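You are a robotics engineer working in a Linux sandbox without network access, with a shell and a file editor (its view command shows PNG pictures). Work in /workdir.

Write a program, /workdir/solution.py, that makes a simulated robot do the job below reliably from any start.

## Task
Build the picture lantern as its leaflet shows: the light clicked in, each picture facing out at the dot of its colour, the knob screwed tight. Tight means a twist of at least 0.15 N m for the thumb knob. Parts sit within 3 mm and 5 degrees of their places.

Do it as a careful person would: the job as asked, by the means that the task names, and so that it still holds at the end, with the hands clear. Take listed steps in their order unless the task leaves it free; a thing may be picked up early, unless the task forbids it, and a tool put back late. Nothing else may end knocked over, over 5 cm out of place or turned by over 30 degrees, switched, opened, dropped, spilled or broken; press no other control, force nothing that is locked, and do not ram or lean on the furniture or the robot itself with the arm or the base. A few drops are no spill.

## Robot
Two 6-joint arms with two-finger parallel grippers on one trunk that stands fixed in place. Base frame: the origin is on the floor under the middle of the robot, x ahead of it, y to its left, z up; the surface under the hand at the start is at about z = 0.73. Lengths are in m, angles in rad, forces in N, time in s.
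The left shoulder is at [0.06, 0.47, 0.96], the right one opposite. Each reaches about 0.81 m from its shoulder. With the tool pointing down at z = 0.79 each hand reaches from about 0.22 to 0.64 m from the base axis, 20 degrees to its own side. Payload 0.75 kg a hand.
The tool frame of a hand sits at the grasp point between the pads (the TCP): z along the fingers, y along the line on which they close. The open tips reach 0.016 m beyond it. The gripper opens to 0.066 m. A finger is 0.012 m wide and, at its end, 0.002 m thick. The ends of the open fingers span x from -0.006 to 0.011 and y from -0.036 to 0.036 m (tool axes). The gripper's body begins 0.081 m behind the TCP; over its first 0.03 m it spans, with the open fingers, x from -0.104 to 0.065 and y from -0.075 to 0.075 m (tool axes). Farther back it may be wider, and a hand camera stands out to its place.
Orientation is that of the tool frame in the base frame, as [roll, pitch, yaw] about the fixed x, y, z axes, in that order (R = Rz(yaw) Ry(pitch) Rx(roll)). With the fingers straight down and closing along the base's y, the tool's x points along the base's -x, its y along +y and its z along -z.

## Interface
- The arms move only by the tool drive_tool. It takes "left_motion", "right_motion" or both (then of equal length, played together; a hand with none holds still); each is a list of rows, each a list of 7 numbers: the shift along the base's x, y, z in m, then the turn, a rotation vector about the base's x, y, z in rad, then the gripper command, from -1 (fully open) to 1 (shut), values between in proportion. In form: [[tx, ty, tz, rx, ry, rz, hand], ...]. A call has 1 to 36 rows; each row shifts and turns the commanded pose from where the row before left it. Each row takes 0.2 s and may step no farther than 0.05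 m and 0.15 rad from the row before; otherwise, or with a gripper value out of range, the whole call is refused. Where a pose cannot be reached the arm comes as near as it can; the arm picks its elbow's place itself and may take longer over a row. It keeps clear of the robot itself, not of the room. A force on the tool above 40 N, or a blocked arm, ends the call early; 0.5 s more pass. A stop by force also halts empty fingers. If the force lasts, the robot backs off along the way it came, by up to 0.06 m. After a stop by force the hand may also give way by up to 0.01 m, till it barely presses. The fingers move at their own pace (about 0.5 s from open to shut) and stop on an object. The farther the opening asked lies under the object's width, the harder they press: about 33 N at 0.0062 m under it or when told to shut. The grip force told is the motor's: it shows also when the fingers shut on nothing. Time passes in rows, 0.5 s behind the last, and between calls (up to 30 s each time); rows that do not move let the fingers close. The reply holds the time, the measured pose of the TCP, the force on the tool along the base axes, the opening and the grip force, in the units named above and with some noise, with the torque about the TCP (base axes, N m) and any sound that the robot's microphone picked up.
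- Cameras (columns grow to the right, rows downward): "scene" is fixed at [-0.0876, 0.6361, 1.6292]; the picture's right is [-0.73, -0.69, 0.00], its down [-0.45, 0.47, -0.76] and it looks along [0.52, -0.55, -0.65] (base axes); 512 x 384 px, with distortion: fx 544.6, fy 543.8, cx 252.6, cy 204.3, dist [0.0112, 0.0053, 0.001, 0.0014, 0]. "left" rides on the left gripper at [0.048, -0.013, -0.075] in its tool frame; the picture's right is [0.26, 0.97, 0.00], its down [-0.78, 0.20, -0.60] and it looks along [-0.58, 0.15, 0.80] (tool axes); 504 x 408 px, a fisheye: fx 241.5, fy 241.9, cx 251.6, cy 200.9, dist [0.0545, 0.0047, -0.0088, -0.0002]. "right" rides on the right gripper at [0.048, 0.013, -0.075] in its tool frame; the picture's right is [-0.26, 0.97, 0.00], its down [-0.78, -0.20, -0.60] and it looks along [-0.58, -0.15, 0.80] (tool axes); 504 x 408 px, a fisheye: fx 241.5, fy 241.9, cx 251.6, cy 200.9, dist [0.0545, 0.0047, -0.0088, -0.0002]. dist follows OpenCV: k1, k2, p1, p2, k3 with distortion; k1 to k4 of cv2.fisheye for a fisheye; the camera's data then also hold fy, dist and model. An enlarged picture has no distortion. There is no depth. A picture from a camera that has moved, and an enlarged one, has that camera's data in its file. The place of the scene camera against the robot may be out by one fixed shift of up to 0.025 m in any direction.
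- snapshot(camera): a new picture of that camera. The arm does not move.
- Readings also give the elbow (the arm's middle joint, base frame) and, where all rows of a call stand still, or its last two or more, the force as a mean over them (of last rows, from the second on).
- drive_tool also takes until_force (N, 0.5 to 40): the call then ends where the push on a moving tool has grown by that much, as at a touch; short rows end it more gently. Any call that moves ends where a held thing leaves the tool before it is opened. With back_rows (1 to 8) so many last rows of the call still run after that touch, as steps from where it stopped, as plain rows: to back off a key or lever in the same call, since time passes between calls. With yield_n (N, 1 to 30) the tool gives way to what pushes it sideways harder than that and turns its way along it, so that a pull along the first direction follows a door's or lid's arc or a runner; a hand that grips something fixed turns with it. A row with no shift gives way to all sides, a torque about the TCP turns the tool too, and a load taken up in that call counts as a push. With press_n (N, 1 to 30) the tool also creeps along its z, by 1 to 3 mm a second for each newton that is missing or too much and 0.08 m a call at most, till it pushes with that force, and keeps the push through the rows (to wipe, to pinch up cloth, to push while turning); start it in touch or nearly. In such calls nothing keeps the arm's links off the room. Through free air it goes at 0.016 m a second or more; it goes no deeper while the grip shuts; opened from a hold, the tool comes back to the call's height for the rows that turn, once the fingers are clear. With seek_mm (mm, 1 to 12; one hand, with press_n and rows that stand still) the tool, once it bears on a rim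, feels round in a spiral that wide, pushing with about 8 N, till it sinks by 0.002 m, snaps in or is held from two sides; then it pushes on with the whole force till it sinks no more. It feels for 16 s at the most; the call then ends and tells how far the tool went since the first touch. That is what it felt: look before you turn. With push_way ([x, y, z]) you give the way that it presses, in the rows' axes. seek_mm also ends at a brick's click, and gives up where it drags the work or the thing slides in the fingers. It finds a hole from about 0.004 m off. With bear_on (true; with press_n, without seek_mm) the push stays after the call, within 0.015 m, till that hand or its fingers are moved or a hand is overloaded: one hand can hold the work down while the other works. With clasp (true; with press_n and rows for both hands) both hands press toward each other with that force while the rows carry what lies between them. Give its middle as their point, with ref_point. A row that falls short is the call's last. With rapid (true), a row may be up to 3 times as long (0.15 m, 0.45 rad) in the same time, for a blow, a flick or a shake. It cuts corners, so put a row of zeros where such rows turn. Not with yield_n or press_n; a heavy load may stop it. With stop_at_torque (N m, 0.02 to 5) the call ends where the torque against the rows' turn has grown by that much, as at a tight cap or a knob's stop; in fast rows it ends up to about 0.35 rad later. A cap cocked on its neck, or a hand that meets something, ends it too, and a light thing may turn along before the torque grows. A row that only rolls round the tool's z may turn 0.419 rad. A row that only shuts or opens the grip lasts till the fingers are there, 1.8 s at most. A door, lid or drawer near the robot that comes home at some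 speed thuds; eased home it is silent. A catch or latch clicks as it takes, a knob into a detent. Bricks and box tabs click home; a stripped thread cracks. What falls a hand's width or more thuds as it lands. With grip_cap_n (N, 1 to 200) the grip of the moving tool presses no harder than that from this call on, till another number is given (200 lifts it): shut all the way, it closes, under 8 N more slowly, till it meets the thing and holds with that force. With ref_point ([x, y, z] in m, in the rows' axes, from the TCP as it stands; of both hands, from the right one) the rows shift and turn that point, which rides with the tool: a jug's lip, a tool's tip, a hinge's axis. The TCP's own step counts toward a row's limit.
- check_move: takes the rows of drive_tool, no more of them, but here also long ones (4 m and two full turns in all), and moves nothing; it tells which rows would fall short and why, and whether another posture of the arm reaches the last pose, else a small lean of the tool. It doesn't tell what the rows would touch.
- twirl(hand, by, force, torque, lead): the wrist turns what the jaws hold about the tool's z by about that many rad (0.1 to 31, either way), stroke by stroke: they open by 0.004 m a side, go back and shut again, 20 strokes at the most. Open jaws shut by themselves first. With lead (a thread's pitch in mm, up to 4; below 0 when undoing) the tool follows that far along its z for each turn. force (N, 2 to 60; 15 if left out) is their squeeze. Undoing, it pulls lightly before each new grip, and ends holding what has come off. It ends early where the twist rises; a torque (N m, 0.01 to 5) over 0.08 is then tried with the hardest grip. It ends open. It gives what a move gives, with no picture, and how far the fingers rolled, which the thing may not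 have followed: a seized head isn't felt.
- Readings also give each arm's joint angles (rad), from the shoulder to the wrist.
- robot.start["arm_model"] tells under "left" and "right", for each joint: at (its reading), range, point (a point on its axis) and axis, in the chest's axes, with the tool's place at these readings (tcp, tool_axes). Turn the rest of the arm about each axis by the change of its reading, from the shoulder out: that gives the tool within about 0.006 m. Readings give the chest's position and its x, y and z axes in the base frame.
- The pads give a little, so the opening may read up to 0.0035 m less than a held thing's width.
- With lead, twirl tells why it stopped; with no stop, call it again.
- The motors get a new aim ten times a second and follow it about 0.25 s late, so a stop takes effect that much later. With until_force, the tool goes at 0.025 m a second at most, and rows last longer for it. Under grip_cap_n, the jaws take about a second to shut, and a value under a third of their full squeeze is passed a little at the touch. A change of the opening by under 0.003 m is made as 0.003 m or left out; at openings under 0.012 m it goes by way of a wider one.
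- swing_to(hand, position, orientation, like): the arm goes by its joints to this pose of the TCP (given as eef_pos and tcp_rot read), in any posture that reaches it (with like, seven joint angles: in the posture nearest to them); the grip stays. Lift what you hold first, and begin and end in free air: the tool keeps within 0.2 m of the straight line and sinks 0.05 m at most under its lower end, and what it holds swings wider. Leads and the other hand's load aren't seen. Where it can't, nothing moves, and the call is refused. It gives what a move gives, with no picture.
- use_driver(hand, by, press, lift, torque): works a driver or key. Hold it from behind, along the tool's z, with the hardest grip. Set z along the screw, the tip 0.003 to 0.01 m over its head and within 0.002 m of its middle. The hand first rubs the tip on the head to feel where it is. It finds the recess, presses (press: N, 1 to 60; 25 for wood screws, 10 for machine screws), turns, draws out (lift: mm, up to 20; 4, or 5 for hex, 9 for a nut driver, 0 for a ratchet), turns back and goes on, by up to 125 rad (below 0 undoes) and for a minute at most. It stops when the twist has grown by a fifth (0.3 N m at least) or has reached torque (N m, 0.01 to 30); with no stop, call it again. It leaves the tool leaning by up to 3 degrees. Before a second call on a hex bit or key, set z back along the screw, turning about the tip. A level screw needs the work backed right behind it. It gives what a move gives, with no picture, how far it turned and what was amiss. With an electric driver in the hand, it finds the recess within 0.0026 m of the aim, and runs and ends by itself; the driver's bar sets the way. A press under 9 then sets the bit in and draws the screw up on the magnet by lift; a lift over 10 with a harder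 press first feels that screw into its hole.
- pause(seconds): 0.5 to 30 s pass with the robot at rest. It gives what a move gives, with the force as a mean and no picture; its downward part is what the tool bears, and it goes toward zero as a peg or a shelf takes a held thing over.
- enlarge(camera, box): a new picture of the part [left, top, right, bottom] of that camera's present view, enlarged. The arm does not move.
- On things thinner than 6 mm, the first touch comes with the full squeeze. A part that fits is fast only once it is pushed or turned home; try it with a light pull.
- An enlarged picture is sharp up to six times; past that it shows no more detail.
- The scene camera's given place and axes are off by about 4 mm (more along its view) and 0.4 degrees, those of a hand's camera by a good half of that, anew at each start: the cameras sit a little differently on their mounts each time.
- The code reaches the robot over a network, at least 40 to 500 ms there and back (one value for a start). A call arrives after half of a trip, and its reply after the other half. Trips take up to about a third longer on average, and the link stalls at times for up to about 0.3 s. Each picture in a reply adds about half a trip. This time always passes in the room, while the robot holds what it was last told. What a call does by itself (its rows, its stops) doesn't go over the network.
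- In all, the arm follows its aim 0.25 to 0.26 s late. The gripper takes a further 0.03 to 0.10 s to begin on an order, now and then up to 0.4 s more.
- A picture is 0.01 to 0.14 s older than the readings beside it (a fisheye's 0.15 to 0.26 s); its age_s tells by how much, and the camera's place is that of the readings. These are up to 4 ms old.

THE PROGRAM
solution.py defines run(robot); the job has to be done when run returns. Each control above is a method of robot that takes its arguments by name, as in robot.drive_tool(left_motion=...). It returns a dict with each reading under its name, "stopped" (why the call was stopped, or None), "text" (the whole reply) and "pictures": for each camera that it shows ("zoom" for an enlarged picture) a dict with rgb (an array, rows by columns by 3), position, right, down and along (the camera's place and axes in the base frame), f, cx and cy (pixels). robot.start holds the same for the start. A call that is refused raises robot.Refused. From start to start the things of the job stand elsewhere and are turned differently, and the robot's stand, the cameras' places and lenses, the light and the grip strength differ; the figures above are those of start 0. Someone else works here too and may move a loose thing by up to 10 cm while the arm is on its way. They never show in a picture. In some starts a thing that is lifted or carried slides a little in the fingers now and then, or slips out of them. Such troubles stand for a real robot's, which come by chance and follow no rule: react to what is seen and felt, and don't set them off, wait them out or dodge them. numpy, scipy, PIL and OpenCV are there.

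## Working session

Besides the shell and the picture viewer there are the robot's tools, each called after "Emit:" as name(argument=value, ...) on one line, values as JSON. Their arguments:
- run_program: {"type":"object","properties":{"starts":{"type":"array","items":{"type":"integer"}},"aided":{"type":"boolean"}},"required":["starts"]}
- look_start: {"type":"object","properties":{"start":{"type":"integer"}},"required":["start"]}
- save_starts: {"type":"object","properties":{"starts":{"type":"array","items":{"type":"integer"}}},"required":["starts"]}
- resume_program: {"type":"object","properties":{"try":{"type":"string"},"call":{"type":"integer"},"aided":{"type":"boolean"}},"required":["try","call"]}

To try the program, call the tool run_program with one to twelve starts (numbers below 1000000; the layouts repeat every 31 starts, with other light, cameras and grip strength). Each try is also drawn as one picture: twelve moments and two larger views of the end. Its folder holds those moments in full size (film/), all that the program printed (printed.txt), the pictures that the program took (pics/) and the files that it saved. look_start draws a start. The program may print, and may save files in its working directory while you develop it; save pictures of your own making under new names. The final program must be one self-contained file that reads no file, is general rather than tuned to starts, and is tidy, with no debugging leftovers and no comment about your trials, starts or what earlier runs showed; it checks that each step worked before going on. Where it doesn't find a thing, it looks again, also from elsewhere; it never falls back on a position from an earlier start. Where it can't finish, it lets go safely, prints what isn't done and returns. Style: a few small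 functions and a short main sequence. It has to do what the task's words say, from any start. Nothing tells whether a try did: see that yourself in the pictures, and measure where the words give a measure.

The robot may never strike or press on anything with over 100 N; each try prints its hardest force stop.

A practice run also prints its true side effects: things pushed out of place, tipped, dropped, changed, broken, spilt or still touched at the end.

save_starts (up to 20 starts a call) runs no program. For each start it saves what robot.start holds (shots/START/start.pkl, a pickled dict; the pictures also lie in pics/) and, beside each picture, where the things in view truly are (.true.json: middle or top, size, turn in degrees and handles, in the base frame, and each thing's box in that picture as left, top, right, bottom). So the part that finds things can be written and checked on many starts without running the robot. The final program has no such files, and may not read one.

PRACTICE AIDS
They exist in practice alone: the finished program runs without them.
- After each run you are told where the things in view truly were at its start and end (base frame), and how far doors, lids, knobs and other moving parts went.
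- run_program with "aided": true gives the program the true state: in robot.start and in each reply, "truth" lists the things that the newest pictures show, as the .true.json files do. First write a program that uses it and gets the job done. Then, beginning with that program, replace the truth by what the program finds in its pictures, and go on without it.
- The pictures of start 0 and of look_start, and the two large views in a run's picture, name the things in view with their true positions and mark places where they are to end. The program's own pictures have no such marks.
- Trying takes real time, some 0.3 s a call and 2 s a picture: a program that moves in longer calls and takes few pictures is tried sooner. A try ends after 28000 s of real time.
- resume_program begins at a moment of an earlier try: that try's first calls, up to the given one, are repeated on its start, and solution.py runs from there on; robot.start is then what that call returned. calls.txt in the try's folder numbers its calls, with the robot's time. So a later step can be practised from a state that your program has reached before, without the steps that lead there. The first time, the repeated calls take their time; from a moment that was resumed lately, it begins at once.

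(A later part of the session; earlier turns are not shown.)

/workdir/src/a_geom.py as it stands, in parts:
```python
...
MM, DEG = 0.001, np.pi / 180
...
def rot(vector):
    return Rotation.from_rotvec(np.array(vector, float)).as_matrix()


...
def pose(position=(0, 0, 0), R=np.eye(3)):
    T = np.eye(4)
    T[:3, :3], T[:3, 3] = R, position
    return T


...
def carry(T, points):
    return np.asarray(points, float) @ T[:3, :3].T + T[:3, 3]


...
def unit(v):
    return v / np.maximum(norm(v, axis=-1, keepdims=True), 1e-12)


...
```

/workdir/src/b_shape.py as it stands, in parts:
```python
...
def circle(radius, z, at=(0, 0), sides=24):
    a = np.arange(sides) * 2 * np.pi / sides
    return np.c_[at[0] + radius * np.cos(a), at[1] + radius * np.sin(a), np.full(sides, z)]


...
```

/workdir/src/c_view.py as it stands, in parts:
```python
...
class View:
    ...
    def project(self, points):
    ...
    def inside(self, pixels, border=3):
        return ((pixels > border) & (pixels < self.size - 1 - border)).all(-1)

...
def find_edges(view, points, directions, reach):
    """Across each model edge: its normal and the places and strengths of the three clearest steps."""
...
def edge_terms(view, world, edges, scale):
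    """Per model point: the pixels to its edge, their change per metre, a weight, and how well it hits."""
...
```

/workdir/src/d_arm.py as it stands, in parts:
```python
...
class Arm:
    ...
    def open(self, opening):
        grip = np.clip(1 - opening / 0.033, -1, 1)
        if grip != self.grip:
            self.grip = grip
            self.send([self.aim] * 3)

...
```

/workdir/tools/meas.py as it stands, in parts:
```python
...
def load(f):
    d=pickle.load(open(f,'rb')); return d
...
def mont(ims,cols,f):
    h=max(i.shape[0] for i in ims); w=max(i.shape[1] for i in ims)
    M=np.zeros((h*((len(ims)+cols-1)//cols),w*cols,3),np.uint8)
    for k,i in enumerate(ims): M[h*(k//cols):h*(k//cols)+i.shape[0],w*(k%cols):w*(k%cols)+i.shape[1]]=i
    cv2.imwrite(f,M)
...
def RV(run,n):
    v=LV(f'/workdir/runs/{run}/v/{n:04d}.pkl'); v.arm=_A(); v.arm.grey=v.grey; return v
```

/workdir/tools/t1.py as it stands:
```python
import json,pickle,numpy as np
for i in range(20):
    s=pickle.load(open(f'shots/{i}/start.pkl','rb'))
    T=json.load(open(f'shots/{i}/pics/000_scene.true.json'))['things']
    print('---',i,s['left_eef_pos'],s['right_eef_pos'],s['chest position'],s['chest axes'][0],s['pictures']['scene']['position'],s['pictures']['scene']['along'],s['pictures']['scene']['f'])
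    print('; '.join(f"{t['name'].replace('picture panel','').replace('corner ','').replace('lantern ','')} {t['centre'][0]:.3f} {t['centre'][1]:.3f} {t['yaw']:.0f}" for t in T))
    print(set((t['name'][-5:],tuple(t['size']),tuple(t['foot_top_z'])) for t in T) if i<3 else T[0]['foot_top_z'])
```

```bash
cd /workdir && cat src/d_arm.py src/e_kinds.py
```

```text
# ---------------------------------------------------------------- arms

UPPER, BEND, FORE, TOOL = 0.3059, 0.1974, 0.300, 0.1997
LOWEST = np.array([-2.9, -1.7, 0.45, -1.9, 0.25, -2.92])
HIGHEST = np.array([2.9, 1.16, 2.9, 1.9, 2.1, 2.92])
DEAD_BAND = np.array([4.5, 13, 9, 3, 3, 3.5]) * 1e-3


def pointing(heading, lean=0.0):
    """Tool axes: fingers down, tipped by lean toward the heading, camera behind."""
    return rot(heading * Z) @ rot((np.pi - lean) * Y)


def spin(axis, angle):
    angle = np.asarray(angle)
    return Rotation.from_rotvec(angle.reshape(-1, 1) * axis).as_matrix().reshape(*angle.shape, 3, 3)


class Arm:
    """Kinematics, calibration and friction-aware motion of one arm."""

    def __init__(self, robot, name):
        self.robot, self.name, start = robot, name, robot.start
        self.shoulder = np.add(start["arm_model"][name]["point"][1], start["chest position"])
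        self.errors, self.grip, self.held = np.zeros(10), -1.0, None
        self.note(start)
        self.lens = View(start["pictures"][name])
        self.mount = self.told_mount = inv(self.read) @ self.lens.pose
        self.aim, self.droop, self.way = self.read, np.zeros(6), np.zeros(6)
        self.home = pose([0.29, 0.85 * self.shoulder[1], 1.0], pointing(0))
        table = np.array([[x, y, 0.73] for x in np.arange(0.24, 0.42, 0.02) for y in np.arange(-0.45, 0.5, 0.02)])
        self.register(self.tagged(self.lens))
        colours = self.lens.sample(self.lens.project(table)[None])[0, self.lens.shows(table)]
        grey = np.median(colours, 0) if len(colours) > 20 else np.ones(3)
        self.grey = 164 * (grey / grey[1]).clip(0.88, 1.12)

    @property
    def hand(self):
        return Thing("hand", self.pose, shape=hand_shape(round(self.width / MM)))

    def forward(self, q):
        pitch = q[1] + q[2]
        wrist = UPPER * spin(Y, q[1] + BEND)[:, 2] + FORE * spin(Y, pitch)[:, 2]
        R = spin(Z, q[0]) @ Rotation.from_euler("YZY", [pitch, q[3], q[4]]).as_matrix() @ spin(Z, q[5])
        return pose(self.shoulder + spin(Z, q[0]) @ wrist + TOOL * R[:, 2], R)

    def inverse(self, T):
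        """Joint angles for one or many poses; a pose too far away gives the stretched arm."""
        wrist = T[..., :3, 3] - TOOL * T[..., :3, 2] - self.shoulder
        reach = norm(wrist, axis=-1)
        elbow = np.arccos(np.clip((reach ** 2 - UPPER ** 2 - FORE ** 2) / (2 * UPPER * FORE), -1, 1))
        upper = np.arccos(wrist[..., 2] / reach) - np.arctan2(FORE * np.sin(elbow), UPPER + FORE * np.cos(elbow))
        waist = np.arctan2(wrist[..., 1], wrist[..., 0])
        M = spin(Y, -upper - elbow) @ spin(Z, -waist) @ T[..., :3, :3]
        return np.stack([waist, upper - BEND, elbow + BEND, np.arctan2(M[..., 1, 2], M[..., 0, 2]),
                         np.arccos(M[..., 2, 2].clip(-1, 1)), np.arctan2(M[..., 2, 1], -M[..., 2, 0])], -1)

    def ease(self, T):
        """How far the joints stay from their limits at these poses; below zero they are out of reach."""
        q = self.inverse(np.asarray(T))
        return np.minimum(q - LOWEST, HIGHEST - q).min(-1)

    def correction(self, q, errors):
        """From the pose that is read to the true one: joint offsets and sag under the arm's weight."""
        T = self.forward(q)
        levers = [(self.forward(q + 1e-4 * e)[2, 3] - T[2, 3]) / 1e-4 for e in np.eye(6)[1:5]]
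        levers[2:] = np.tanh(np.array(levers[2:]) / 0.06)
        return self.forward(q + errors[:6] + np.r_[0, errors[6:] * levers, 0]) @ inv(T)

    def note(self, reply):
        self.reply, self.width = reply, reply[self.name + "_width"]
        self.angles = np.delete(reply[self.name + "_joint angles"], 2) * ([-1, 1, 1, -1, 1, -1] if self.name == "left" else 1)
        self.read = pose(reply[self.name + "_eef_pos"], Rotation.from_euler("xyz", reply[self.name + "_tcp_rot"]).as_matrix())
        self.pose = self.correction(self.angles, self.errors) @ self.read
        self.q = self.inverse(self.pose)

    def renew(self):
        """Take a new calibration into account."""
        before = self.q
        self.note(self.reply)
        self.droop += self.q - before

    def send(self, aims, **options):
        rows = []
        for aim in aims:
            step = between(self.aim, aim)
            count = int(max(norm(step[:3]) / 0.048, norm(step[3:]) / 0.145)) + 1
            rows += [[*(step / count).tolist(), float(self.grip)]] * count
            self.aim = aim
        for first in range(0, len(rows), 36):
            self.note(self.robot.drive_tool(**{self.name + "_motion": rows[first:first + 36]}, **options))
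            if self.reply["stopped"] or "press_n" in options:
                return self.resume()

    def resume(self):
        """After a stop the robot holds the tool where it is."""
        self.aim, self.way = self.forward(self.q - self.droop), np.zeros(6)

    def follow(self, path, learn=True):
        """Drive through these joint angles, leading each joint by its friction."""
        aims, anchor = [], self.q
        for q in path:
            moves = np.abs(q - anchor) > 0.002
            self.way, anchor = np.where(moves, np.sign(q - anchor), self.way), np.where(moves, q, anchor)
            aims.append(self.forward(q - self.droop + DEAD_BAND * self.way))
        self.send(aims + aims[-1:])
        if learn and not self.reply["stopped"]:
            self.droop += (self.q - path[-1]).clip(-0.06, 0.06)

    def nearest(self, goal, point):
        """Joint angles for a pose; sticky joints that barely have to turn rest, and the wrist places the point."""
        change = self.inverse(goal) - self.q
        free = np.abs(change) > [0.003, 0.003, 0.005, 0, 0, 0]
        at = pose(carry(inv(self.pose), point))
        slopes = np.array([between(self.pose @ at, self.forward(self.q + 1e-5 * e) @ at) for e in np.eye(6)]).T
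        slopes *= np.array([1, 1, 0.3, 0.04, 0.04, 0.1])[:, None]
        return self.q + free * change + np.linalg.lstsq(slopes * free, slopes @ (change * ~free), rcond=1e-4)[0]

    def slide(self, goal, pace=0.012, learn=True, point=None):
        """Move the tool along a straight line."""
        step = between(self.pose, goal)
        count = int(max(norm(step[:3]), norm(step[3:]) * 0.15) / pace) + 1
        point = self.pose[:3, 3] if point is None else point
        poses = [nudged(self.pose, step * (i + 1) / count) for i in range(count)]
        self.follow([self.nearest(T, point) if count < 4 else self.inverse(T) for T in poses], learn)

    def settle(self, goal, within=0.0012, point=None):
        """Move to a pose nearby and correct till the point, by default the TCP, is there."""
        at = pose() if point is None else pose(carry(inv(self.pose), point))
        for _ in range(5):
            miss = between(self.pose @ at, goal @ at)
            if norm(miss * [1, 1, 0.6, 0.06, 0.06, 0.06]) < within:
                return
            self.slide(goal, point=(self.pose @ at)[:3, 3])

    def sweep(self, corners, pace=0.035, rest=False):
        """Joint angles on the way through these, each joint turning evenly."""
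        path = [self.q]
        for last in corners:
            first = path[-1]
            count = int(np.max(np.abs(last - first) * [0.55, 0.55, 0.45, 0.3, 0.3, 0.27]) / pace) + 1
            path += [first] * (rest and count > 1 and len(path) > 2)
            path += [first + (last - first) * (i + 1) / count for i in range(count)]
        return path[1:]

    def open(self, opening):
        grip = np.clip(1 - opening / 0.033, -1, 1)
        if grip != self.grip:
            self.grip = grip
            self.send([self.aim] * 3)

    def picture(self, points=None):
        """What the hand camera sees, enlarged on these points if they are given."""
        self.lens.pose, frame = self.pose @ self.mount, None
        if points is not None:
            pixels = self.lens.project(points).clip(0, self.lens.size)
            half = max(np.ptp(pixels, axis=0).max() / 2 + 8, 45)
            middle = ((pixels.min(0) + pixels.max(0)) / 2).clip(half, self.lens.size - half)
            frame = np.r_[middle - half, middle + half].astype(int).tolist() if half < 135 else None
        if frame is None:
            view = View(self.robot.snapshot(camera=self.name)["pictures"][self.name])
        else:
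            view = View(self.robot.enlarge(camera=self.name, box=frame)["pictures"]["zoom"])
        self.register(self.tagged(view))
        note_picture(self, view)  # DEV
        return view

    def tagged(self, view):
        view.arm, view.read, view.angles, view.width = self, view.pose @ inv(self.told_mount), self.angles, self.width
        return view

    def register(self, view):
        """Give a view the pose that follows from the calibration."""
        tool = self.correction(view.angles, self.errors) @ view.read
        view.pose, view.blockers = tool @ self.mount, [Thing("fingers", tool, shape=hand_shape(round(view.width / MM), True))]
        return view

    def facing(self, target, distance, heading, lean, roll=0.0):
        """The tool pose from which the camera has the target just clear of the fingertips."""
        sight = unit(np.array([-0.24, -4 * self.mount[1, 3], 1]))
        R = pointing(heading, lean) @ rot(roll * sight)
        return pose(target - R @ (distance * sight + self.mount[:3, 3]), R)


# ---------------------------------------------------------------- what is known of the parts

TABLE, BOARD = 0.73, 0.017
WORKPLACE = np.array([0.305, 0.025, TABLE])
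STAND = Thing("stand", shape=box((-200, -700, 600), (160, 700, 840)))
TOP = Thing("table", shape=box((190, -900, 600), (900, 900, 730)))
LEAFLET = Thing("leaflet", shape=Shape(20).solid(square((100, 400), 730, (800, 0)), square((40, 400), 1010, (860, 0))))
IN_RACK = ([("post", pose(np.array([-70, y, 5]) * MM)) for y in (-90, -30, 30, 90)]
           + [("panel", pose(np.array([x, y, 5]) * MM, rot(np.pi * Z))) for x in (0, 72.5) for y in (-60, 60)])
SHAPES["kit"] = functools.reduce(lambda kit, part: kit.add(SHAPES[part[0]], part[1]), IN_RACK, Shape().add(SHAPES["rack"]))

# turns: how many turns about z look alike; the grip's point, width and free room under it; attitudes it may rest in
Kind = collections.namedtuple("Kind", "turns point width room tilts")
KINDS = {
    "base": Kind(4, (47, 0, 22), 56, 6, (0,)), "kit": Kind(1, None, 0, 0, (0,)), "tray": Kind(2, None, 0, 0, (0,)),
    "post": Kind(4, (0, 0, 70), 18, 16, (0, 90)), "panel": Kind(2, (0, 0, 78), 3, 16, (0,)),
    "plate": Kind(4, (0, 0, 14.5), 24, 6, (0, 10)), "roof": Kind(4, (0, 0, 29), 32, 6, (0, 10)),
    "light": Kind(360, (0, 0, 20), 44, 6.5, (0, 90, 180)), "globe": Kind(360, (0, 0, 22), 39, 14, (0, 40, 90, 180)),
    "knob": Kind(360, (0, 0, 8), 27, 6, (0, 45, 90, 180)),
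}

# size of a patch (mm), and its least and greatest redness, yellowness and brightness
PAINTS = {
    "base": (130, (0.15, 0.26, -0.4), (0.7, 0.9, 1)), "tray": (200, (0.08, 0.13, -0.6), (0.3, 0.4, 0.4)),
    "kit": (150, (-9, -0.25, -1.5), (-0.35, 0.25, 0.1)), "post": (25, (-9, -0.25, -1.5), (-0.35, 0.25, 0.1)),
    "plate": (100, (-0.1, -0.1, 0.2), (0.14, 0.28, 1)), "roof": (100, (-9, -0.25, -0.3), (-0.25, 0.25, 1)),
    "light": (44, (-0.3, -0.3, -9), (0.3, 0.3, -0.45)), "globe": (38, (-0.1, -0.05, 0.1), (0.14, 0.3, 1)),
    "knob": (26, (-0.1, 0.42, -2), (0.8, 9, 1)),
}
HUES = {"orange": (0.6, 0.8), "green": (-0.65, 0.75), "purple": (0.5, -0.85), "blue": (-0.75, -0.65)}


def alike(kind, T, most=360):
    """All poses that look like this one."""
    count = min(KINDS[kind].turns, most)
    turns = np.tile(np.eye(4), (count, 1, 1))
    turns[:, :3, :3] = spin(Z, np.arange(count) * 2 * np.pi / count)
    return T @ turns


def likest(kind, T, reference):
    poses = alike(kind, T)
    return poses[np.einsum("nij,ij->n", poses[:, :3, :3], reference[:3, :3]).argmax()]


def resting(kind, spot, angle, heading, spun=0.0, level=TABLE):
    """The pose of a thing with its middle over a spot, tipped by an angle toward a heading."""
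    shape, R = SHAPES[kind], rot(heading * Z) @ rot(angle * Y) @ rot((spun - heading * (angle < 1)) * Z)
    return pose([*(spot[:2] - (R @ shape.middle)[:2]), level - (shape.corners @ R[2]).min()], R)


def attitudes(kind, spot):
    """The poses in which a thing may be found at a spot."""
    turns, poses = KINDS[kind].turns, []
    for angle in KINDS[kind].tilts:
        headings = [0] if angle % 180 == 0 else range(0, 360, 90 if angle < 20 else 10 if kind == "post" else 24)
        spins = range(0, 360 // turns, 9) if angle < 20 else [0]
        poses += [resting(kind, spot, *np.radians([angle, heading, spun])) for heading in headings for spun in spins]
    return poses


def tints(view, points):
    """Redness, yellowness and brightness where these points show."""
    r, g, b = np.moveaxis(np.log((view.sample(view.project(points)) + 4) / view.arm.grey), -1, 0)
    return np.stack([r - g, g - b, g], -1)


def painted(view, kind, points):
    shades = tints(view, points)
    return ((shades > PAINTS[kind][1]) & (shades < PAINTS[kind][2])).all(-1)


def spots(view, kind, others):
    """Places on the table where the picture has a patch of this kind's colour and size."""
    step, height = 0.004, TABLE + SHAPES[kind].middle[2] + BOARD / 2
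    grid = np.stack(np.meshgrid(np.arange(0.18, 0.8, step), np.arange(-0.62, 0.62, step), [height]), -1)[:, :, 0]
    mask = painted(view, kind, grid)
    mask[mask] = view.shows(grid[mask], others)
    size = round(PAINTS[kind][0] * MM / step)
    inner, outer = (cv2.blur(mask.astype(np.float32), (n, n)) for n in (size, 2 * size))
    score, found = inner - 0.8 * outer, []
    while len(found) < 3 and score.max() > 0.07:
        found.append(grid.reshape(-1, 3)[score.argmax()])
        score[norm(grid - found[-1], axis=2) < PAINTS[kind][0] * MM] = 0
    return found


def paint_share(view, thing, others):
    """How much of the thing shows its kind's colour."""
    points = outline(view, thing, others)[0]
    if len(points) < 10:
        return 0.0
    return painted(view, thing.kind, carry(thing.pose, 0.8 * points + 0.2 * thing.shape.middle)[None]).mean()


def colour_names(shades):
    """The four colours, matched to four measured tints."""
    hues = unit(np.array(shades)[:, :2])
    return max(itertools.permutations(HUES), key=lambda names: sum(hue @ HUES[name] for hue, name in zip(hues, names)))
```

```bash
cd /workdir && cat src/f_bench.py dev/util.py dev/t1.py tools/build.py tools/meas.py
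```

```text
# ---------------------------------------------------------------- the bench: finding things and getting about

class Failure(Exception):
    """A step didn't work."""


class Bench:
    """The two arms and all things that have been found."""

    def __init__(self, robot):
        self.arms = self.left, self.right = Arm(robot, "left"), Arm(robot, "right")
        self.things = []

    def partner(self, arm):
        return self.right if arm is self.left else self.left

    def nearer(self, point):
        return sorted(self.arms, key=lambda arm: norm(point - arm.shoulder))

    def obstacles(self, *but):
        return [thing for thing in self.things if thing not in but] + [STAND, TOP]

    def gaps(self, arm, T, obstacles):
        bodies = [(arm.hand.shape, T)] + ([(arm.held.shape, T @ arm.held.local)] if arm.held else [])
        return np.array([min(thing.gap(*body) for body in bodies) for thing in obstacles])

    def route(self, arm, goal, obstacles):
        """Joint angles of the corners of the lowest free way to the goal."""
        need = np.minimum(0.022, np.minimum(self.gaps(arm, arm.pose, obstacles), self.gaps(arm, goal, obstacles)) - 0.003)
        for height, home in itertools.product((0, 0.86, 0.92, 0.98, 1.04, 1.1), ([], [arm.home])):
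            first, last = (raised(T, max(0, height - T[2, 3])) for T in (arm.pose, goal))
            corners = [arm.inverse(T).clip(LOWEST, HIGHEST) for T in (first, *home, last, goal)]
            if (not home or height > 1) and all(
                    (self.gaps(arm, arm.forward(q), obstacles) >= need).all() for q in arm.sweep(corners, 0.025)):
                break
        return corners

    def travel(self, arm, goal):
        """Go round everything to the goal; the other hand makes way."""
        corners, other = self.route(arm, goal, self.obstacles(arm.held) + [LEAFLET]), self.partner(arm)
        near = min(self.gaps(arm, arm.forward(q), [other.hand])[0] for q in arm.sweep(corners, 0.05))
        if near < 0.025 and goal is not arm.home:
            self.travel(other, other.home)
        path = arm.sweep(corners, rest=True)
        if len(path) > 9:
            arm.follow(path[:-3])
            path = path[-3:]
        arm.follow(path)
        note_travel(arm, goal)  # DEV

    def viewpoints(self, arm, target, distances, headings=(0, 0.5, -0.5, 1, -1), leans=(0.3, 0.1, 0.5, 0.7), rolls=(0,)):
        """Poses from which the hand camera has a clear view of the target."""
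        ahead, others = bearing(target - arm.shoulder), self.obstacles(arm.held) + [LEAFLET]
        for distance, heading, lean, roll in itertools.product(distances, headings, leans, rolls):
            T = arm.facing(target, distance, ahead + heading, lean, roll)
            if arm.ease(T) > 0.08 and self.gaps(arm, T, others).min() > 0.04:
                yield T

    def spot(self, arm, view, kind):
        """The thing of this kind in a wide picture, checked in an enlarged one."""
        for place in spots(view, kind, self.things):
            reach = SHAPES[kind].radius
            close = arm.picture(place + circle(1.2 * reach / MM + 20, 0) * MM)
            trials = locate([close], Thing(kind), attitudes(kind, place), 0.02 + 0.45 * reach, others=self.things, keep=6)
            for trial in trials:
                whole, paint = close.shows(trial.corners).mean(), paint_share(close, trial, self.things)
                note_fit("spot", [close], [trial], self.things, whole, paint, trial is trials[0])  # DEV
                if trial.quality > 0.6 and whole > 0.6 and paint > 0.12 and abs(trial.corners[:, 2].min() - 0.74) < 0.04:
                    return trial

    def find(self, kinds, first=()):
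        """Look over the table, from more and more places, till one thing of each kind is found."""
        found = {}
        sweep = [(x, y, 0.75) for x, y in ((0.58, -0.04), (0.58, 0.27), (0.58, -0.33), (0.36, -0.18), (0.36, 0.2))]
        for heading, target in itertools.product((0, 0.7, -0.7), np.array([*first, *sweep])):
            arm = self.nearer(target)[0]
            towards = heading - 0.6 * bearing(target - arm.shoulder)
            for T in itertools.islice(self.viewpoints(arm, target, (0.33, 0.4), (towards, heading, 0)), 1):
                arm.open(0.066)
                self.travel(arm, T)
                view = arm.picture()
                for kind in kinds:
                    if kind not in found and (thing := self.spot(arm, view, kind)):
                        found[kind] = thing
                        self.things.append(thing)
            if len(found) == len(kinds):
                return [found[kind] for kind in kinds]
        raise Failure("can't find the " + ", ".join(kind for kind in kinds if kind not in found))

    def inspect(self, thing):
        """Look at a thing from two sides to learn its place and attitude; look for it if it is gone."""
        for _ in range(3):
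            arm, views, middle = self.nearer(thing.middle)[0], [], thing.middle
            distances = 0.17 + thing.shape.radius * 1.3 + np.array([0, 0.06, 0.12])
            arm.open(0.066)
            for side in (1, -1):
                for T in itertools.islice(self.viewpoints(arm, middle, distances, side * np.array([0.7, 0.4, 1.1, 0.1])), 1):
                    self.travel(arm, T)
                    views.append(arm.picture(middle + circle(thing.shape.radius / MM + 22, 0) * MM))
            guesses = [thing.pose] + attitudes(thing.kind, middle)
            for best in locate(views, thing, guesses, 0.025, (0.02, 0.2), self.things, 10)[:1] if views else ():
                note_fit("inspect", views, [best], [t for t in self.things if t is not thing])  # DEV
                if best.quality > 0.6:
                    thing.pose, thing.views = best.pose, views
                    return
            self.things.remove(thing)
            again, = self.find([thing.kind], [middle * [1, 1, 0] + 0.75 * Z])
            thing.carrier, thing.pose, self.things[-1] = None, again.pose, thing
        raise Failure("can't make out how the " + thing.kind + " lies")


def fit_mount(arm):
    """Find where the camera truly sits on the hand, from the pads at two openings."""
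    shifts = []
    for opening in (0.04, 0.066):
        arm.open(opening)
        view, pads = arm.picture(carry(arm.pose, pad_shape(arm.width).edges[:, :3] * [1, 1, 0.2])), pad_shape(arm.width)
        tool, view.blockers = view.pose @ inv(arm.mount), []
        trials = [Thing("pads", tool @ pose(np.array(shift) * 0.002), shape=pads) for shift in itertools.product((1, -1), repeat=3)]
        for trial in trials:
            fit([view], [trial], {trial: (0.004, 0.002)}, (16, 9, 5, 3))
        best = max(trials, key=lambda trial: trial.quality)
        shifts.append((inv(best.pose) @ tool)[:3, 3] * (best.quality > 0.5))
        note_fit("pads", [view], [best], (), shifts[-1] * 1e3)  # DEV
    arm.mount = pose(np.mean(shifts, 0)) @ arm.mount


def spread_out(arm, poses, count):
    """Those of the poses that differ most in their joint angles, in an order for a short trip."""
    angles, chosen = arm.inverse(np.array(poses)) * [1, 1.5, 1.5, 1, 1, 0.6], [0]
    while len(chosen) < min(count, len(poses)):
        chosen.append(norm(angles[:, None] - angles[chosen], axis=2).min(1).argmax())
    return [poses[i] for i in sorted(chosen, key=lambda i: angles[i, 5])]


def calibrate(bench, base):
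    """Learn the errors of both arms' joints from views of the base."""
    sights = []
    for arm in bench.arms:
        poses = list(bench.viewpoints(arm, base.middle, (0.28, 0.38), leans=(0.45, 0.2, 0.75), rolls=(0, 1.3, -1.3)))
        for T in spread_out(arm, poses, 7):
            bench.travel(arm, T)
            view = arm.picture(base.middle + circle(130, 0) * MM)
            guesses = [base.pose @ turned(angle * Z) for angle in (0, 0.07, -0.07)]
            sights += [(view, inv(view.pose) @ trial.pose) for trial in locate([view], base, guesses, 0.045)[:1] if trial.quality > 0.75]

    def misfit(x):
        place = nudged(level, x[20:])
        bench.left.errors, bench.right.errors = x[:10], x[10:20]
        misses = [between(place, view.arm.register(view).pose @ seen) / np.repeat([0.001, 0.004], 2 * [3]) for view, seen in sights]
        return np.r_[np.concatenate(misses), x / np.r_[np.tile(np.repeat([0.012, 0.04, 0.02], (3, 3, 4)), 2), 1, 1, 5e-4, 1e-3, 1e-3, 1]]

    level = resting("base", base.middle, 0, 0, bearing(base.pose[:3, 0]))
    solution = least_squares(misfit, np.zeros(26), x_scale=0.01, loss="soft_l1").x
    misses = misfit(solution)[:-26].reshape(-1, 6)
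    log("calibration", len(sights), solution * 1e3, misses.std(0))  # DEV
    base.pose = nudged(level, solution[20:])
    for arm in bench.arms:
        arm.renew()
    return all(sum(view.arm is arm and np.abs(miss).max() < 3 for (view, _), miss in zip(sights, misses)) > 4 for arm in bench.arms)
import pickle,time,os
np.set_printoptions(precision=2,suppress=True,linewidth=200)
_L=[]; _N=[0,0.0]
def log(*a):
    if not _L: _L.append(open('log.txt','w'))
    print('%d %.0fs'%tuple(_N),*[round(float(x),3) if isinstance(x,(float,np.floating)) else x for x in a],file=_L[0],flush=True)
class Spy:
    def __init__(s,r): s.r=r; s.start=r.start; s.truth={}
    def __getattr__(s,n):
        if n.startswith('__') or n=='r': raise AttributeError(n)
        f=getattr(s.r,n)
        if n=='Refused': return f
        def g(**k):
            _N[0]+=1; out=f(**k); _N[1]=out.get('t',_N[1])
            if 'truth' in out and 'pictures' in out and out['pictures']: s.truth=out['truth']
            if out.get('stopped'): log('STOPPED',out['stopped'])
            return out
        return g
    def __getstate__(s): return {'start':None,'truth':{}}
    def __setstate__(s,d): s.__dict__.update(d)
def note_picture(arm,v):
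    v.n=_N[0]; os.makedirs('v',exist_ok=True)
    d={k:x for k,x in v.__dict__.items() if k not in('smooth','blockers','rgb','arm')}
    d.update(png=cv2.imencode('.png',v.rgb[...,::-1].astype(np.uint8))[1],tool=v.blockers[0].pose,armname=arm.name,grey=arm.grey,lag=between(arm.read,v.read))
    pickle.dump(d,open('v/%04d.pkl'%v.n,'wb'))
_F=[0]
def note_fit(tag,views,things,others,*more):
    if more and more[-1] is False: return
    os.makedirs('o',exist_ok=True); ims=[]; _F[0]+=1
    for v in views:
        im=np.zeros((504,504,3),np.uint8); im[:v.rgb.shape[0]]=v.rgb[...,::-1]
        for t in things:
            for u in v.project(carry(t.pose,outline(v,t,others)[0])): cv2.circle(im,tuple(np.round(u).astype(int).tolist()),0,(0,0,255),-1)
        ims.append(im)
    name='o/%04d_%s_%s_%d'%(views[-1].n,tag,things[0].kind,_F[0])
    cv2.imwrite(name+'.png',np.hstack(ims))
    pickle.dump(dict(views=[(v.n,v.pose) for v in views],things=[(t.kind,t.pose) for t in things],others=[(t.kind,t.pose) for t in others if t not in things]),open(name+'.pkl','wb'))
    log(tag,[v.n for v in views],*['%s q%.2f at %s tilt %.1f yaw %.1f;'%(t.kind,getattr(t,'quality',0),(t.pose[:3,3]*1e3).round(1),tilt(t.pose)/DEG,bearing(t.pose[:3,0])/DEG) for t in things],*more)
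def note_travel(arm,goal):
    with open('droop.txt','a') as f: print(arm.name,_N[0],*arm.q.round(4),*arm.droop.round(4),*(between(goal,arm.pose)*1e3).round(1),file=f)
def run(robot):
    robot=Spy(robot); bench=Bench(robot)
    for arm in bench.arms:
        bench.travel(arm,pose([0.34,0.5*arm.shoulder[1],0.95],pointing(0,-0.1)))
        for o in (0.0,0.015): arm.open(o); arm.picture(carry(arm.pose,pad_shape(0.03).edges[:,:3]*[1,1,.2]))
        fit_mount(arm)
    base,kit=bench.find(['base','kit'])
    log(calibrate(bench,base))
    bench.things.remove(kit)
    ts=bench.find(['kit','roof','plate','globe','light','knob','tray'])
    for t in ts[1:6]: bench.inspect(t)
    for t in bench.things: log('END',t.kind,t.middle*1e3,tilt(t.pose)/DEG,bearing(t.pose[:3,0])/DEG)
"""build.py [dev files...] : concatenates src/*.py (+ dev/util.py + dev files) into solution.py; without dev files the '# DEV' lines are stripped"""
import sys,glob
s=''.join(open(f).read() for f in sorted(glob.glob('/workdir/src/*.py')))
if sys.argv[1:]:
    for f in ['/workdir/dev/util.py']+sys.argv[1:]: s+='\n\n'+open(f).read()
else: s=''.join(l for l in s.splitlines(True) if not l.rstrip().endswith('# DEV'))
open('/workdir/solution.py','w').write(s.rstrip('\n')+'\n')
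compile(s,'solution.py','exec')
import sys; sys.path.insert(0,'/workdir/src')
import glob
for _f in sorted(glob.glob('/workdir/src/*.py')): exec(compile(open(_f).read(),_f,'exec'))
import pickle
def load(f):
    d=pickle.load(open(f,'rb')); return d
def K(p): return np.array([[p['f'],0,p['cx']],[0,p.get('fy',p['f']),p['cy']],[0,0,1]])
def camT(p): return pose(p['position'],Rotation.from_matrix(np.c_[p['right'],p['down'],p['along']]).as_matrix())
def draw(view,items,sc=2):
    im=cv2.resize(view.rgb[...,::-1].astype(np.uint8),None,fx=sc,fy=sc,interpolation=cv2.INTER_CUBIC)
    for sh,T,col in items:
        p,_=sh.seen(carry(inv(T),view.pose[:3,3]))
        for u in view.project(carry(T,p)):
            if np.all(np.abs(u)<5000): cv2.circle(im,tuple(np.round((u+.5)*sc-.5).astype(int)),1,col,-1)
    return im
def rectify(view,T,z,half,res):
    g=np.arange(-half,half+1e-9,res)
    P=np.stack([*np.meshgrid(g,-g),np.full((len(g),len(g)),z)],-1)*MM
    return view.sample(view.project(carry(T,P)),view.rgb)[...,::-1].astype(np.uint8)
def mont(ims,cols,f):
    h=max(i.shape[0] for i in ims); w=max(i.shape[1] for i in ims)
    M=np.zeros((h*((len(ims)+cols-1)//cols),w*cols,3),np.uint8)
    for k,i in enumerate(ims): M[h*(k//cols):h*(k//cols)+i.shape[0],w*(k%cols):w*(k%cols)+i.shape[1]]=i
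    cv2.imwrite(f,M)
def pnp(v,P,U):
    Km=np.array([[v.focal[0],0,v.centre[0]],[0,v.focal[1],v.centre[1]],[0,0,1]])
    ok,r,t=cv2.solvePnP(np.array(P,float)*MM,np.array(U,float),Km,None,flags=cv2.SOLVEPNP_SQPNP)
    return v.pose@pose(t[:,0],rot(r[:,0]))
np.set_printoptions(precision=2,suppress=True,linewidth=160)
def V(n,run='004_start0'): return View(load(f'/workdir/runs/{run}/{n}.pkl')['pic'])
def escore(views,Ts,sh):
    tot=[]
    for v,T in zip(views,Ts):
        P,D=sh.seen(carry(inv(T),v.pose[:3,3])); k=v.inside(v.project(carry(T,P))); P,D=P[k],D[k]
        ac,pl,st=find_edges(v,carry(T,P),D@T[:3,:3].T,6)
        g=pl-(v.project(carry(T,P))*ac).sum(1,keepdims=True)
        tot.append(((st/(st+0.1))**2*(1/(1+(g/1.0)**2)+0.5/(1+(g/3)**2))).max(1))
    return np.concatenate(tot).mean()
def parfit(views,Ts,make,par,steps=(0.6,0.3,0.15,0.08,0.05),free=None,spread=(0.02,0.1)):
    par=dict(par)
    for st in steps:
        sh=make(**par); Ts=[fit([v],sh,T,spread=spread,reaches=(4,2,2))[0] for v,T in zip(views,Ts)]
        for k in free or par:
            c=[par[k]+st*i for i in (-3,-2,-1,0,1,2,3)]
            s=[]
            for x in c:
                try: s.append(escore(views,Ts,make(**{**par,k:x})))
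                except Exception: s.append(-1)
            par[k]=c[int(np.argmax(s))]
    print({k:round(x,2) for k,x in par.items()},max(s))
    return par,Ts
def LV(f):
    d=load(f); v=View.__new__(View); v.__dict__.update(d); v.rgb=d['rgb'].astype(np.float32); v.smooth=cv2.GaussianBlur(v.rgb,(0,0),0.7); v.blockers=[]; return v
def note_picture(*a): pass
def LV(f):
    d=load(f); v=View.__new__(View); v.__dict__.update(d)
    v.rgb=(cv2.imdecode(d['png'],1)[...,::-1] if 'png' in d else d['rgb']).astype(np.float32); v.smooth=cv2.GaussianBlur(v.rgb,(0,0),0.7); v.carrier=None
    v.blockers=[Thing('f',d['tool'],shape=hand_shape(round(d['width']*1e3),True))]; return v
def draw(view,things,sc=2,others=(),col=(0,0,255)):
    im=cv2.resize(view.rgb[...,::-1].astype(np.uint8),None,fx=sc,fy=sc,interpolation=cv2.INTER_CUBIC)
    for t in things:
        for u in view.project(carry(t.pose,outline(view,t,others)[0])): cv2.circle(im,tuple(np.round((u+.5)*sc-.5).astype(int)),1 if sc>1.4 else 0,col,-1)
    return im
NAMES={'lantern base':'base','light globe':'globe','ceiling plate':'plate','lantern roof':'roof','light module':'light','thumb knob':'knob','lantern roof board':'tray','lantern wall board':'rack','corner post':'post'}
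class _A: pass
def RV(run,n):
    v=LV(f'/workdir/runs/{run}/v/{n:04d}.pkl'); v.arm=_A(); v.arm.grey=v.grey; return v
```

View /workdir/start0/pics/000_scene.png

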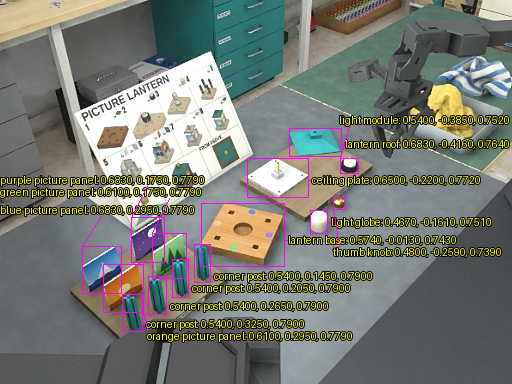

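```bash
cd /workdir && cat runs/009_start8/log.txt | cut -c1-260; python3 -c "
import pickle,json,glob
for s in (0,8):
    d=json.load(open(f'shots/{s}/pics/'+sorted(x.split('/')[-1] for x in glob.glob(f'shots/{s}/pics/*scene.true.json'))[0]))
    print(s, str(d)[:2500] if s==0 else '')
"
```

```text
7 7s pads [7] pads q0.57 at [341.  233.3 946.8] tilt 174.6 yaw 179.9; [ 3.03  2.36 -5.17]
9 9s pads [9] pads q0.80 at [340.2 231.8 948.3] tilt 174.6 yaw 180.0; [ 2.11  3.67 -3.78]
17 18s pads [17] pads q0.55 at [ 337.1 -237.8  957.7] tilt 174.5 yaw -179.4; [-2.37  2.73  6.58]
19 19s pads [19] pads q0.62 at [ 338.4 -238.   954.8] tilt 174.7 yaw -179.4; [-1.13  3.12  3.82]
23 24s spot [23] base q0.96 at [529.4  60.5 734.6] tilt 3.3 yaw 70.2; 0.75 0.808 True
24 24s spot [24] kit q0.46 at [ 695.8 -297.2  759.4] tilt 2.0 yaw 38.2; 0.786 0.158 True
25 24s spot [25] kit q0.53 at [506.7 304.3 746.5] tilt 3.8 yaw -5.8; 0.475 0.282 True
26 24s spot [26] kit q0.56 at [ 738.6 -213.9  804.6] tilt 1.8 yaw -99.9; 0.932 0.003 True
29 32s spot [29] kit q0.91 at [554.3 288.6 727.6] tilt 1.6 yaw 0.2; 0.982 0.09 True
78 150s calibration 14 [-12.83   5.35  -5.2    2.7  -19.64   0.44  -1.79  10.93  -1.26   0.15   7.79  -2.94  -4.58 -53.84  19.92  -8.44  -7.3  -11.13  -0.77   1.51   5.56 -15.98  -0.08   0.17  -0.66  10.9 ] [1.12 1.13 1.11 0.94 0.85 0.37]
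78 150s True
82 157s spot [82] kit q0.44 at [ 721.3 -327.6  748.1] tilt 0.2 yaw 33.9; 0.782 0.226 True
83 157s spot [83] kit q0.51 at [531.1 270.3 750.2] tilt 1.0 yaw 9.5; 0.773 0.383 True
84 157s spot [84] kit q0.65 at [ 817.7 -239.4  812.6] tilt 3.9 yaw 80.1; 0.05 0.0 True
85 157s spot [85] roof q0.86 at [ 659.3 -407.1  749. ] tilt 10.2 yaw 58.2; 1.0 0.877 True
86 157s spot [86] plate q0.81 at [ 561.4 -206.1  748.5] tilt 1.8 yaw -3.2; 1.0 0.772 True
87 157s spot [87] globe q0.63 at [ 727.9 -135.1  750.3] tilt 42.2 yaw -0.0; 1.0 0.56 True
88 157s spot [88] light q0.79 at [542.6 409.8 740.9] tilt 90.3 yaw -27.0; 1.0 0.121 True
89 157s spot [89] knob q0.76 at [585.1 347.  721.6] tilt 89.1 yaw -26.9; 1.0 0.0 True
90 157s spot [90] tray q0.86 at [ 564.  -258.   717.7] tilt 6.2 yaw -0.6; 1.0 0.926 True
94 168s spot [94] kit q0.59 at [434.1 286.3 730.2] tilt 0.8 yaw 172.5; 0.93 0.332 True
98 174s spot [98] kit q0.51 at [ 535.4 -498.1  693.6] tilt 1.8 yaw -120.1; 0.832 0.001 True
102 181s spot [102] kit q0.54 at [ 772.7 -169.4  810.3] tilt 3.5 yaw 94.8; 1.0 0.041 True
103 181s spot [103] kit q0.52 at [714.6 158.6 670.1] tilt 3.4 yaw -144.8; 0.255 0.0 True
107 188s spot [107] kit q0.62 at [557.2 324.4 811.2] tilt 5.6 yaw -87.7; 0.059 0.024 True
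108 188s spot [108] kit q0.73 at [ 685.7 -180.8  814.1] tilt 1.5 yaw 64.5; 0.009 0.0 True
109 188s spot [109] kit q0.51 at [821.7 155.9 740.9] tilt 1.8 yaw -174.4; 1.0 0.007 True
116 203s spot [116] kit q0.93 at [562.6 277.2 729.4] tilt 0.2 yaw -0.6; 0.982 0.217 True
122 215s inspect [119, 122] roof q0.67 at [ 660.4 -408.   744.1] tilt 7.6 yaw 58.1;
128 225s inspect [125, 128] plate q0.75 at [ 562.2 -205.4  749.7] tilt 0.5 yaw -3.3;
133 232s inspect [131, 133] globe q0.60 at [ 738. -138.  748.] tilt 41.8 yaw 0.8;
136 235s spot [136] globe q0.63 at [ 736.2 -137.5  755.2] tilt 41.4 yaw 1.0; 1.0 0.372 True
141 242s inspect [138, 141] globe q0.57 at [ 742.1 -136.8  744.8] tilt 42.1 yaw -1.0;
144 244s spot [144] globe q0.64 at [ 759.9 -134.3  744.3] tilt 39.3 yaw -4.3; 1.0 0.0 True
145 244s spot [145] globe q0.56 at [764.5 271.  724.5] tilt 34.7 yaw 0.7; 1.0 0.422 True
146 244s spot [146] globe q0.64 at [793.8 120.1 728.9] tilt 40.7 yaw -8.5; 1.0 0.088 True
149 248s spot [149] globe q0.69 at [ 733.3 -134.9  755.2] tilt 40.9 yaw -0.1; 1.0 0.784 True
154 255s inspect [151, 154] globe q0.59 at [ 744.  -135.5  743.5] tilt 41.2 yaw 0.2;
157 258s spot [157] globe q0.65 at [ 736.3 -137.5  755.4] tilt 41.4 yaw 0.6; 1.0 0.566 True
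0 {'time_s': 0.0, 'things': [{'name': 'lantern base', 'centre': [0.574, -0.013, 0.743], 'size': [0.15, 0.15, 0.026], 'yaw': 24.0, 'tilt': 0, 'foot_top_z': [0.73, 0.756], 'box': [201, 203, 284, 266]}, {'name': 'corner post', 'centre': [0.54, 0.325, 0.79], 'size': [0.018, 0.018, 0.109], 'yaw': -90.0, 'tilt': 0, 'foot_top_z': [0.735, 0.844], 'box': [122, 294, 142, 331]}, {'name': 'corner post', 'centre': [0.54, 0.265, 0.79], 'size': [0.018, 0.018, 0.109], 'yaw': -90.0, 'tilt': 0, 'foot_top_z': [0.735, 0.844], 'box': [148, 276, 166, 314]}, {'name': 'corner post', 'centre': [0.54, 0.205, 0.79], 'size': [0.018, 0.018, 0.109], 'yaw': -90.0, 'tilt': 0, 'foot_top_z': [0.735, 0.844], 'box': [172, 259, 188, 297]}, {'name': 'corner post', 'centre': [0.54, 0.145, 0.79], 'size': [0.018, 0.018, 0.109], 'yaw': -90.0, 'tilt': 0, 'foot_top_z': [0.735, 0.844], 'box': [194, 244, 210, 282]}, {'name': 'blue picture panel', 'centre': [0.683, 0.295, 0.779], 'size': [0.081, 0.003, 0.088], 'yaw': -90.0, 'tilt': 0, 'foot_top_z': [0.735, 0.823], 'box': [82, 246, 121, 293]}, {'name': 'orange picture panel', 'centre': [0.61, 0.295, 0.779], 'size': [0.081, 0.003, 0.088], 'yaw': -90.0, 'tilt': 0, 'foot_top_z': [0.735, 0.823], 'box': [103, 264, 143, 312]}, {'name': 'green picture panel', 'centre': [0.61, 0.175, 0.779], 'size': [0.081, 0.003, 0.088], 'yaw': -90.0, 'tilt': 0, 'foot_top_z': [0.735, 0.823], 'box': [152, 233, 186, 278]}, {'name': 'purple picture panel', 'centre': [0.683, 0.175, 0.779], 'size': [0.081, 0.003, 0.088], 'yaw': -90.0, 'tilt': 0, 'foot_top_z': [0.735, 0.823], 'box': [131, 217, 164, 262]}, {'name': 'light globe', 'centre': [0.467, -0.161, 0.751], 'size': [0.039, 0.039, 0.043], 'yaw': 161.0, 'tilt': 0, 'foot_top_z': [0.73, 0.773], 'box': [310, 210, 327, 233]}, {'name': 'ceiling plate',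 'centre': [0.65, -0.22, 0.772], 'size': [0.114, 0.114, 0.05], 'yaw': -90.0, 'tilt': 0, 'foot_top_z': [0.747, 0.797], 'box': [247, 158, 308, 197]}, {'name': 'lantern roof', 'centre': [0.683, -0.416, 0.764], 'size': [0.12, 0.12, 0.034], 'yaw': 143.0, 'tilt': 0, 'foot_top_z': [0.747, 0.781], 'box': [289, 128, 341, 156]}, {'name': 'light module', 'centre': [0.54, -0.385, 0.752], 'size': [0.044, 0.044, 0.034], 'yaw': 180.0, 'tilt': 0, 'foot_top_z': [0.735, 0.769], 'box': [340, 158, 358, 173]}, {'name': 'thumb knob', 'centre': [0.48, -0.259, 0.739], 'size': [0.028, 0.028, 0.019], 'yaw': -82.0, 'tilt': 0, 'foot_top_z': [0.73, 0.749], 'box': [333, 197, 345, 209]}]}
8 
```

```bash
cd /workdir && cat > tmp/p1.py <<'E'
exec(open('/workdir/tools/meas.py').read())
import os
ims=[]
for run,ns in (('009_start8',(5,7,9)),('009_start4',(15,17,19))):
    print(sorted(os.listdir(f'runs/{run}/v'))[:8])
    for n in ns:
        try: v=RV(run,n)
        except Exception as e: print(e); continue
        print(n,v.width,v.rgb.shape,v.focal)
        im=(np.clip(v.rgb/255,0,1)**0.55*255)[...,::-1].astype(np.uint8)
        ims.append(im)
mont(ims,3,'tmp/a.png')
E
python3 tmp/p1.py
```

```text
['0003.pkl', '0005.pkl', '0007.pkl', '0009.pkl', '0013.pkl', '0015.pkl', '0017.pkl', '0019.pkl']
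5 0.015 (504, 504, 3) [755.2 755.2]
7 0.04 (504, 504, 3) [625.5 625.5]
9 0.0659 (504, 504, 3) [416.3 416.3]
['0004.pkl', '0006.pkl', '0008.pkl', '0010.pkl', '0014.pkl', '0016.pkl', '0018.pkl', '0020.pkl']
[Errno 2] No such file or directory: '/workdir/runs/009_start4/v/0015.pkl'
[Errno 2] No such file or directory: '/workdir/runs/009_start4/v/0017.pkl'
[Errno 2] No such file or directory: '/workdir/runs/009_start4/v/0019.pkl'
```

View /workdir/tmp/a.png

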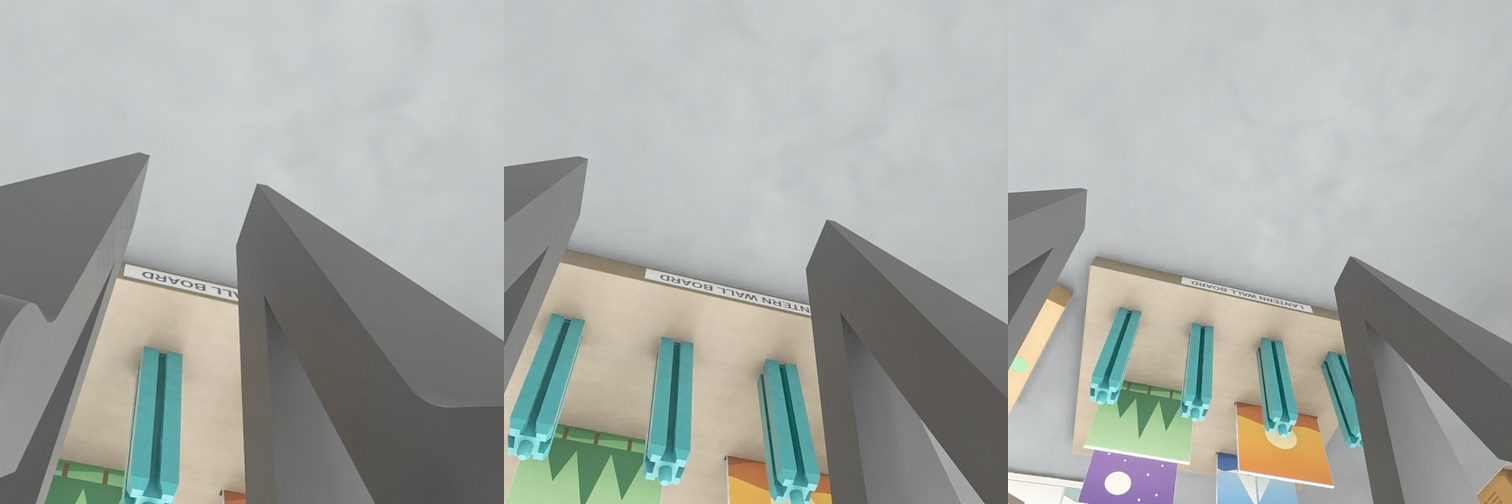

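```bash
cd /workdir && cat > tmp/p2.py <<'E'
exec(open('/workdir/tools/meas.py').read())
import os
arms=[]
for run in ('009_start8','009_start4','009_start14'):
    ns=[int(f[:4]) for f in sorted(os.listdir(f'runs/{run}/v'))[:8]]
    arms+= [[RV(run,n) for n in ns[1:4]],[RV(run,n) for n in ns[5:8]]]
# shape: g0, flare, tip1,tip2,heel1,heel2,apex x,apex z,slot1,slot2, thick, back x, back y
p0=np.array([-0.43,0.052,9.5,-0.6,26.6,-15,4.2,-4.7,13.1,-6,1.5,26,20])
def lines(p,w):
    L=[]
    for s in (1,-1):
        f=lambda x,z,t=0:np.array([x,s*(w*500+p[0]+(16-z)*p[1]+t),z])
        t1,t2,h1,h2,ap,s1,s2=f(p[2],16),f(p[3],16),f(p[4],-42),f(p[5],-42),f(p[6],p[7]),f(p[8],-42),f(p[9],-42)
        L+=[(t1,t2),(t1,h1),(t2,h2),(ap,s1),(ap,s2),(f(p[2],16,p[10]),f(p[11],-42,p[12]))]
    P=[];D=[];I=[]
    for i,(a,b) in enumerate(L):
        u=np.linspace(.1,.9,8) if i%6==0 else np.linspace(.02,.6,20)
        P.append(a+u[:,None]*(b-a)); D.append(np.tile(unit(b-a),(len(u),1))); I+=[i]*len(u)
    return np.concatenate(P)*MM,np.concatenate(D),np.array(I)
def tool(v,m): return v.tool@pose(m[:3]*MM,rot(m[3:]*MM))
def score(p,m,vs,r=2):
    t=[]
    for v in vs:
        P,D,I=lines(p,v.width); T=tool(v,m); W=carry(T,P); k=v.inside(v.project(W))
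        e=find_edges(v,W[k],D[k]@T[:3,:3].T,r); t+=edge_terms(v,W[k],e,1)[3].tolist()
    return np.mean(t)
def icp(p,ms,arms,reaches,shape):
    for r in reaches:
        data=[]
        for vs,m in zip(arms,ms):
            for v in vs:
                P,D,I=lines(p,v.width); T=tool(v,m); W=carry(T,P); k=v.inside(v.project(W))
                ac,pl,st=find_edges(v,W[k],D[k]@T[:3,:3].T,r)
                data.append((k,ac,pl[:,0],st[:,0]/(st[:,0]+.3)))
        def res(x):
            pp=x[:len(p)] if shape else p; mm=x[len(p):].reshape(-1,6); out=[]; j=0
            for vs,m in zip(arms,mm):
                for v in vs:
                    k,ac,pl,w=data[j]; j+=1
                    out.append((pl-(v.project(carry(tool(v,m),lines(pp,v.width)[0][k]))*ac).sum(1))*w)
            return np.r_[np.concatenate(out),(mm/[2,2,2,3,3,3]).ravel()*.7,(x[:len(p)]-p0)*.02]
        x=least_squares(res,np.r_[p,ms.ravel()],loss='cauchy',f_scale=max(.5,r/5),max_nfev=8).x
        if shape: p=x[:len(p)]
        ms=x[len(p):].reshape(-1,6)
    return p,ms
p=p0.copy(); ms=np.zeros((6,6))
for it in range(2):
    for i,vs in enumerate(arms):
        c=[icp(p,np.array([[*s,0,0,0.]]),[vs],(30,15,6),False)[1][0] for s in ((0,0,0),(2,2,0),(-2,2,0),(2,-2,0),(-2,-2,0))]+[ms[i]]
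        ms[i]=max(c,key=lambda m:score(p,m,vs,4))
    p,ms=icp(p,ms,arms,(20,12,8,5,3),True)
    print(p.round(3).tolist()); print(ms); print([round(score(p,m,vs),2) for m,vs in zip(ms,arms)])
ims=[]
for i in (0,3):
  for v in arms[i]:
    im=(np.clip(v.rgb/255,0,1)**0.55*255)[...,::-1].astype(np.uint8).copy()
    for u in v.project(carry(tool(v,ms[i]),lines(p,v.width)[0])): cv2.circle(im,tuple(np.round(u).astype(int).tolist()),1,(0,0,255),-1)
    ims.append(im[100:])
mont(ims,3,'tmp/a.png')
E
time python3 tmp/p2.py
```

```text
[-0.074, 0.103, 11.249, 1.071, 24.022, -25.289, 3.386, -1.557, 7.663, -15.069, 0.948, 17.245, 21.668]
[[ -2.75  -3.06   2.48   2.94 -85.78   5.82]
 [  0.86  -3.91  -5.65   7.29 -85.79  -3.36]
 [  2.17  -2.77  -2.67  -0.17 -88.29   2.32]
 [ -3.09  -0.34   2.2    2.98 -77.32  -3.66]
 [  1.22   0.03  -2.4   -1.   -86.63   1.  ]
 [ -1.24   2.12  -2.11   4.85 -83.67  -1.82]]
[np.float64(0.87), np.float64(0.9), np.float64(0.89), np.float64(0.88), np.float64(0.89), np.float64(0.9)]
[-0.075, 0.103, 11.234, 1.056, 24.077, -25.229, 3.39, -1.562, 7.717, -15.011, 0.952, 17.299, 21.674]
[[ -2.75  -3.06   2.49   2.92 -84.6    5.8 ]
 [  0.86  -3.91  -5.65   7.32 -84.65  -3.31]
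 [  2.17  -2.77  -2.66  -0.2  -87.12   2.31]
 [ -3.09  -0.34   2.2    2.91 -76.1   -3.73]
 [  1.22   0.03  -2.4   -1.01 -85.5    1.01]
 [ -1.24   2.12  -2.11   4.87 -82.54  -1.83]]
[np.float64(0.87), np.float64(0.9), np.float64(0.89), np.float64(0.88), np.float64(0.89), np.float64(0.9)]
real	0m43.828s
user	1m12.009s
sys	0m0.211s
```

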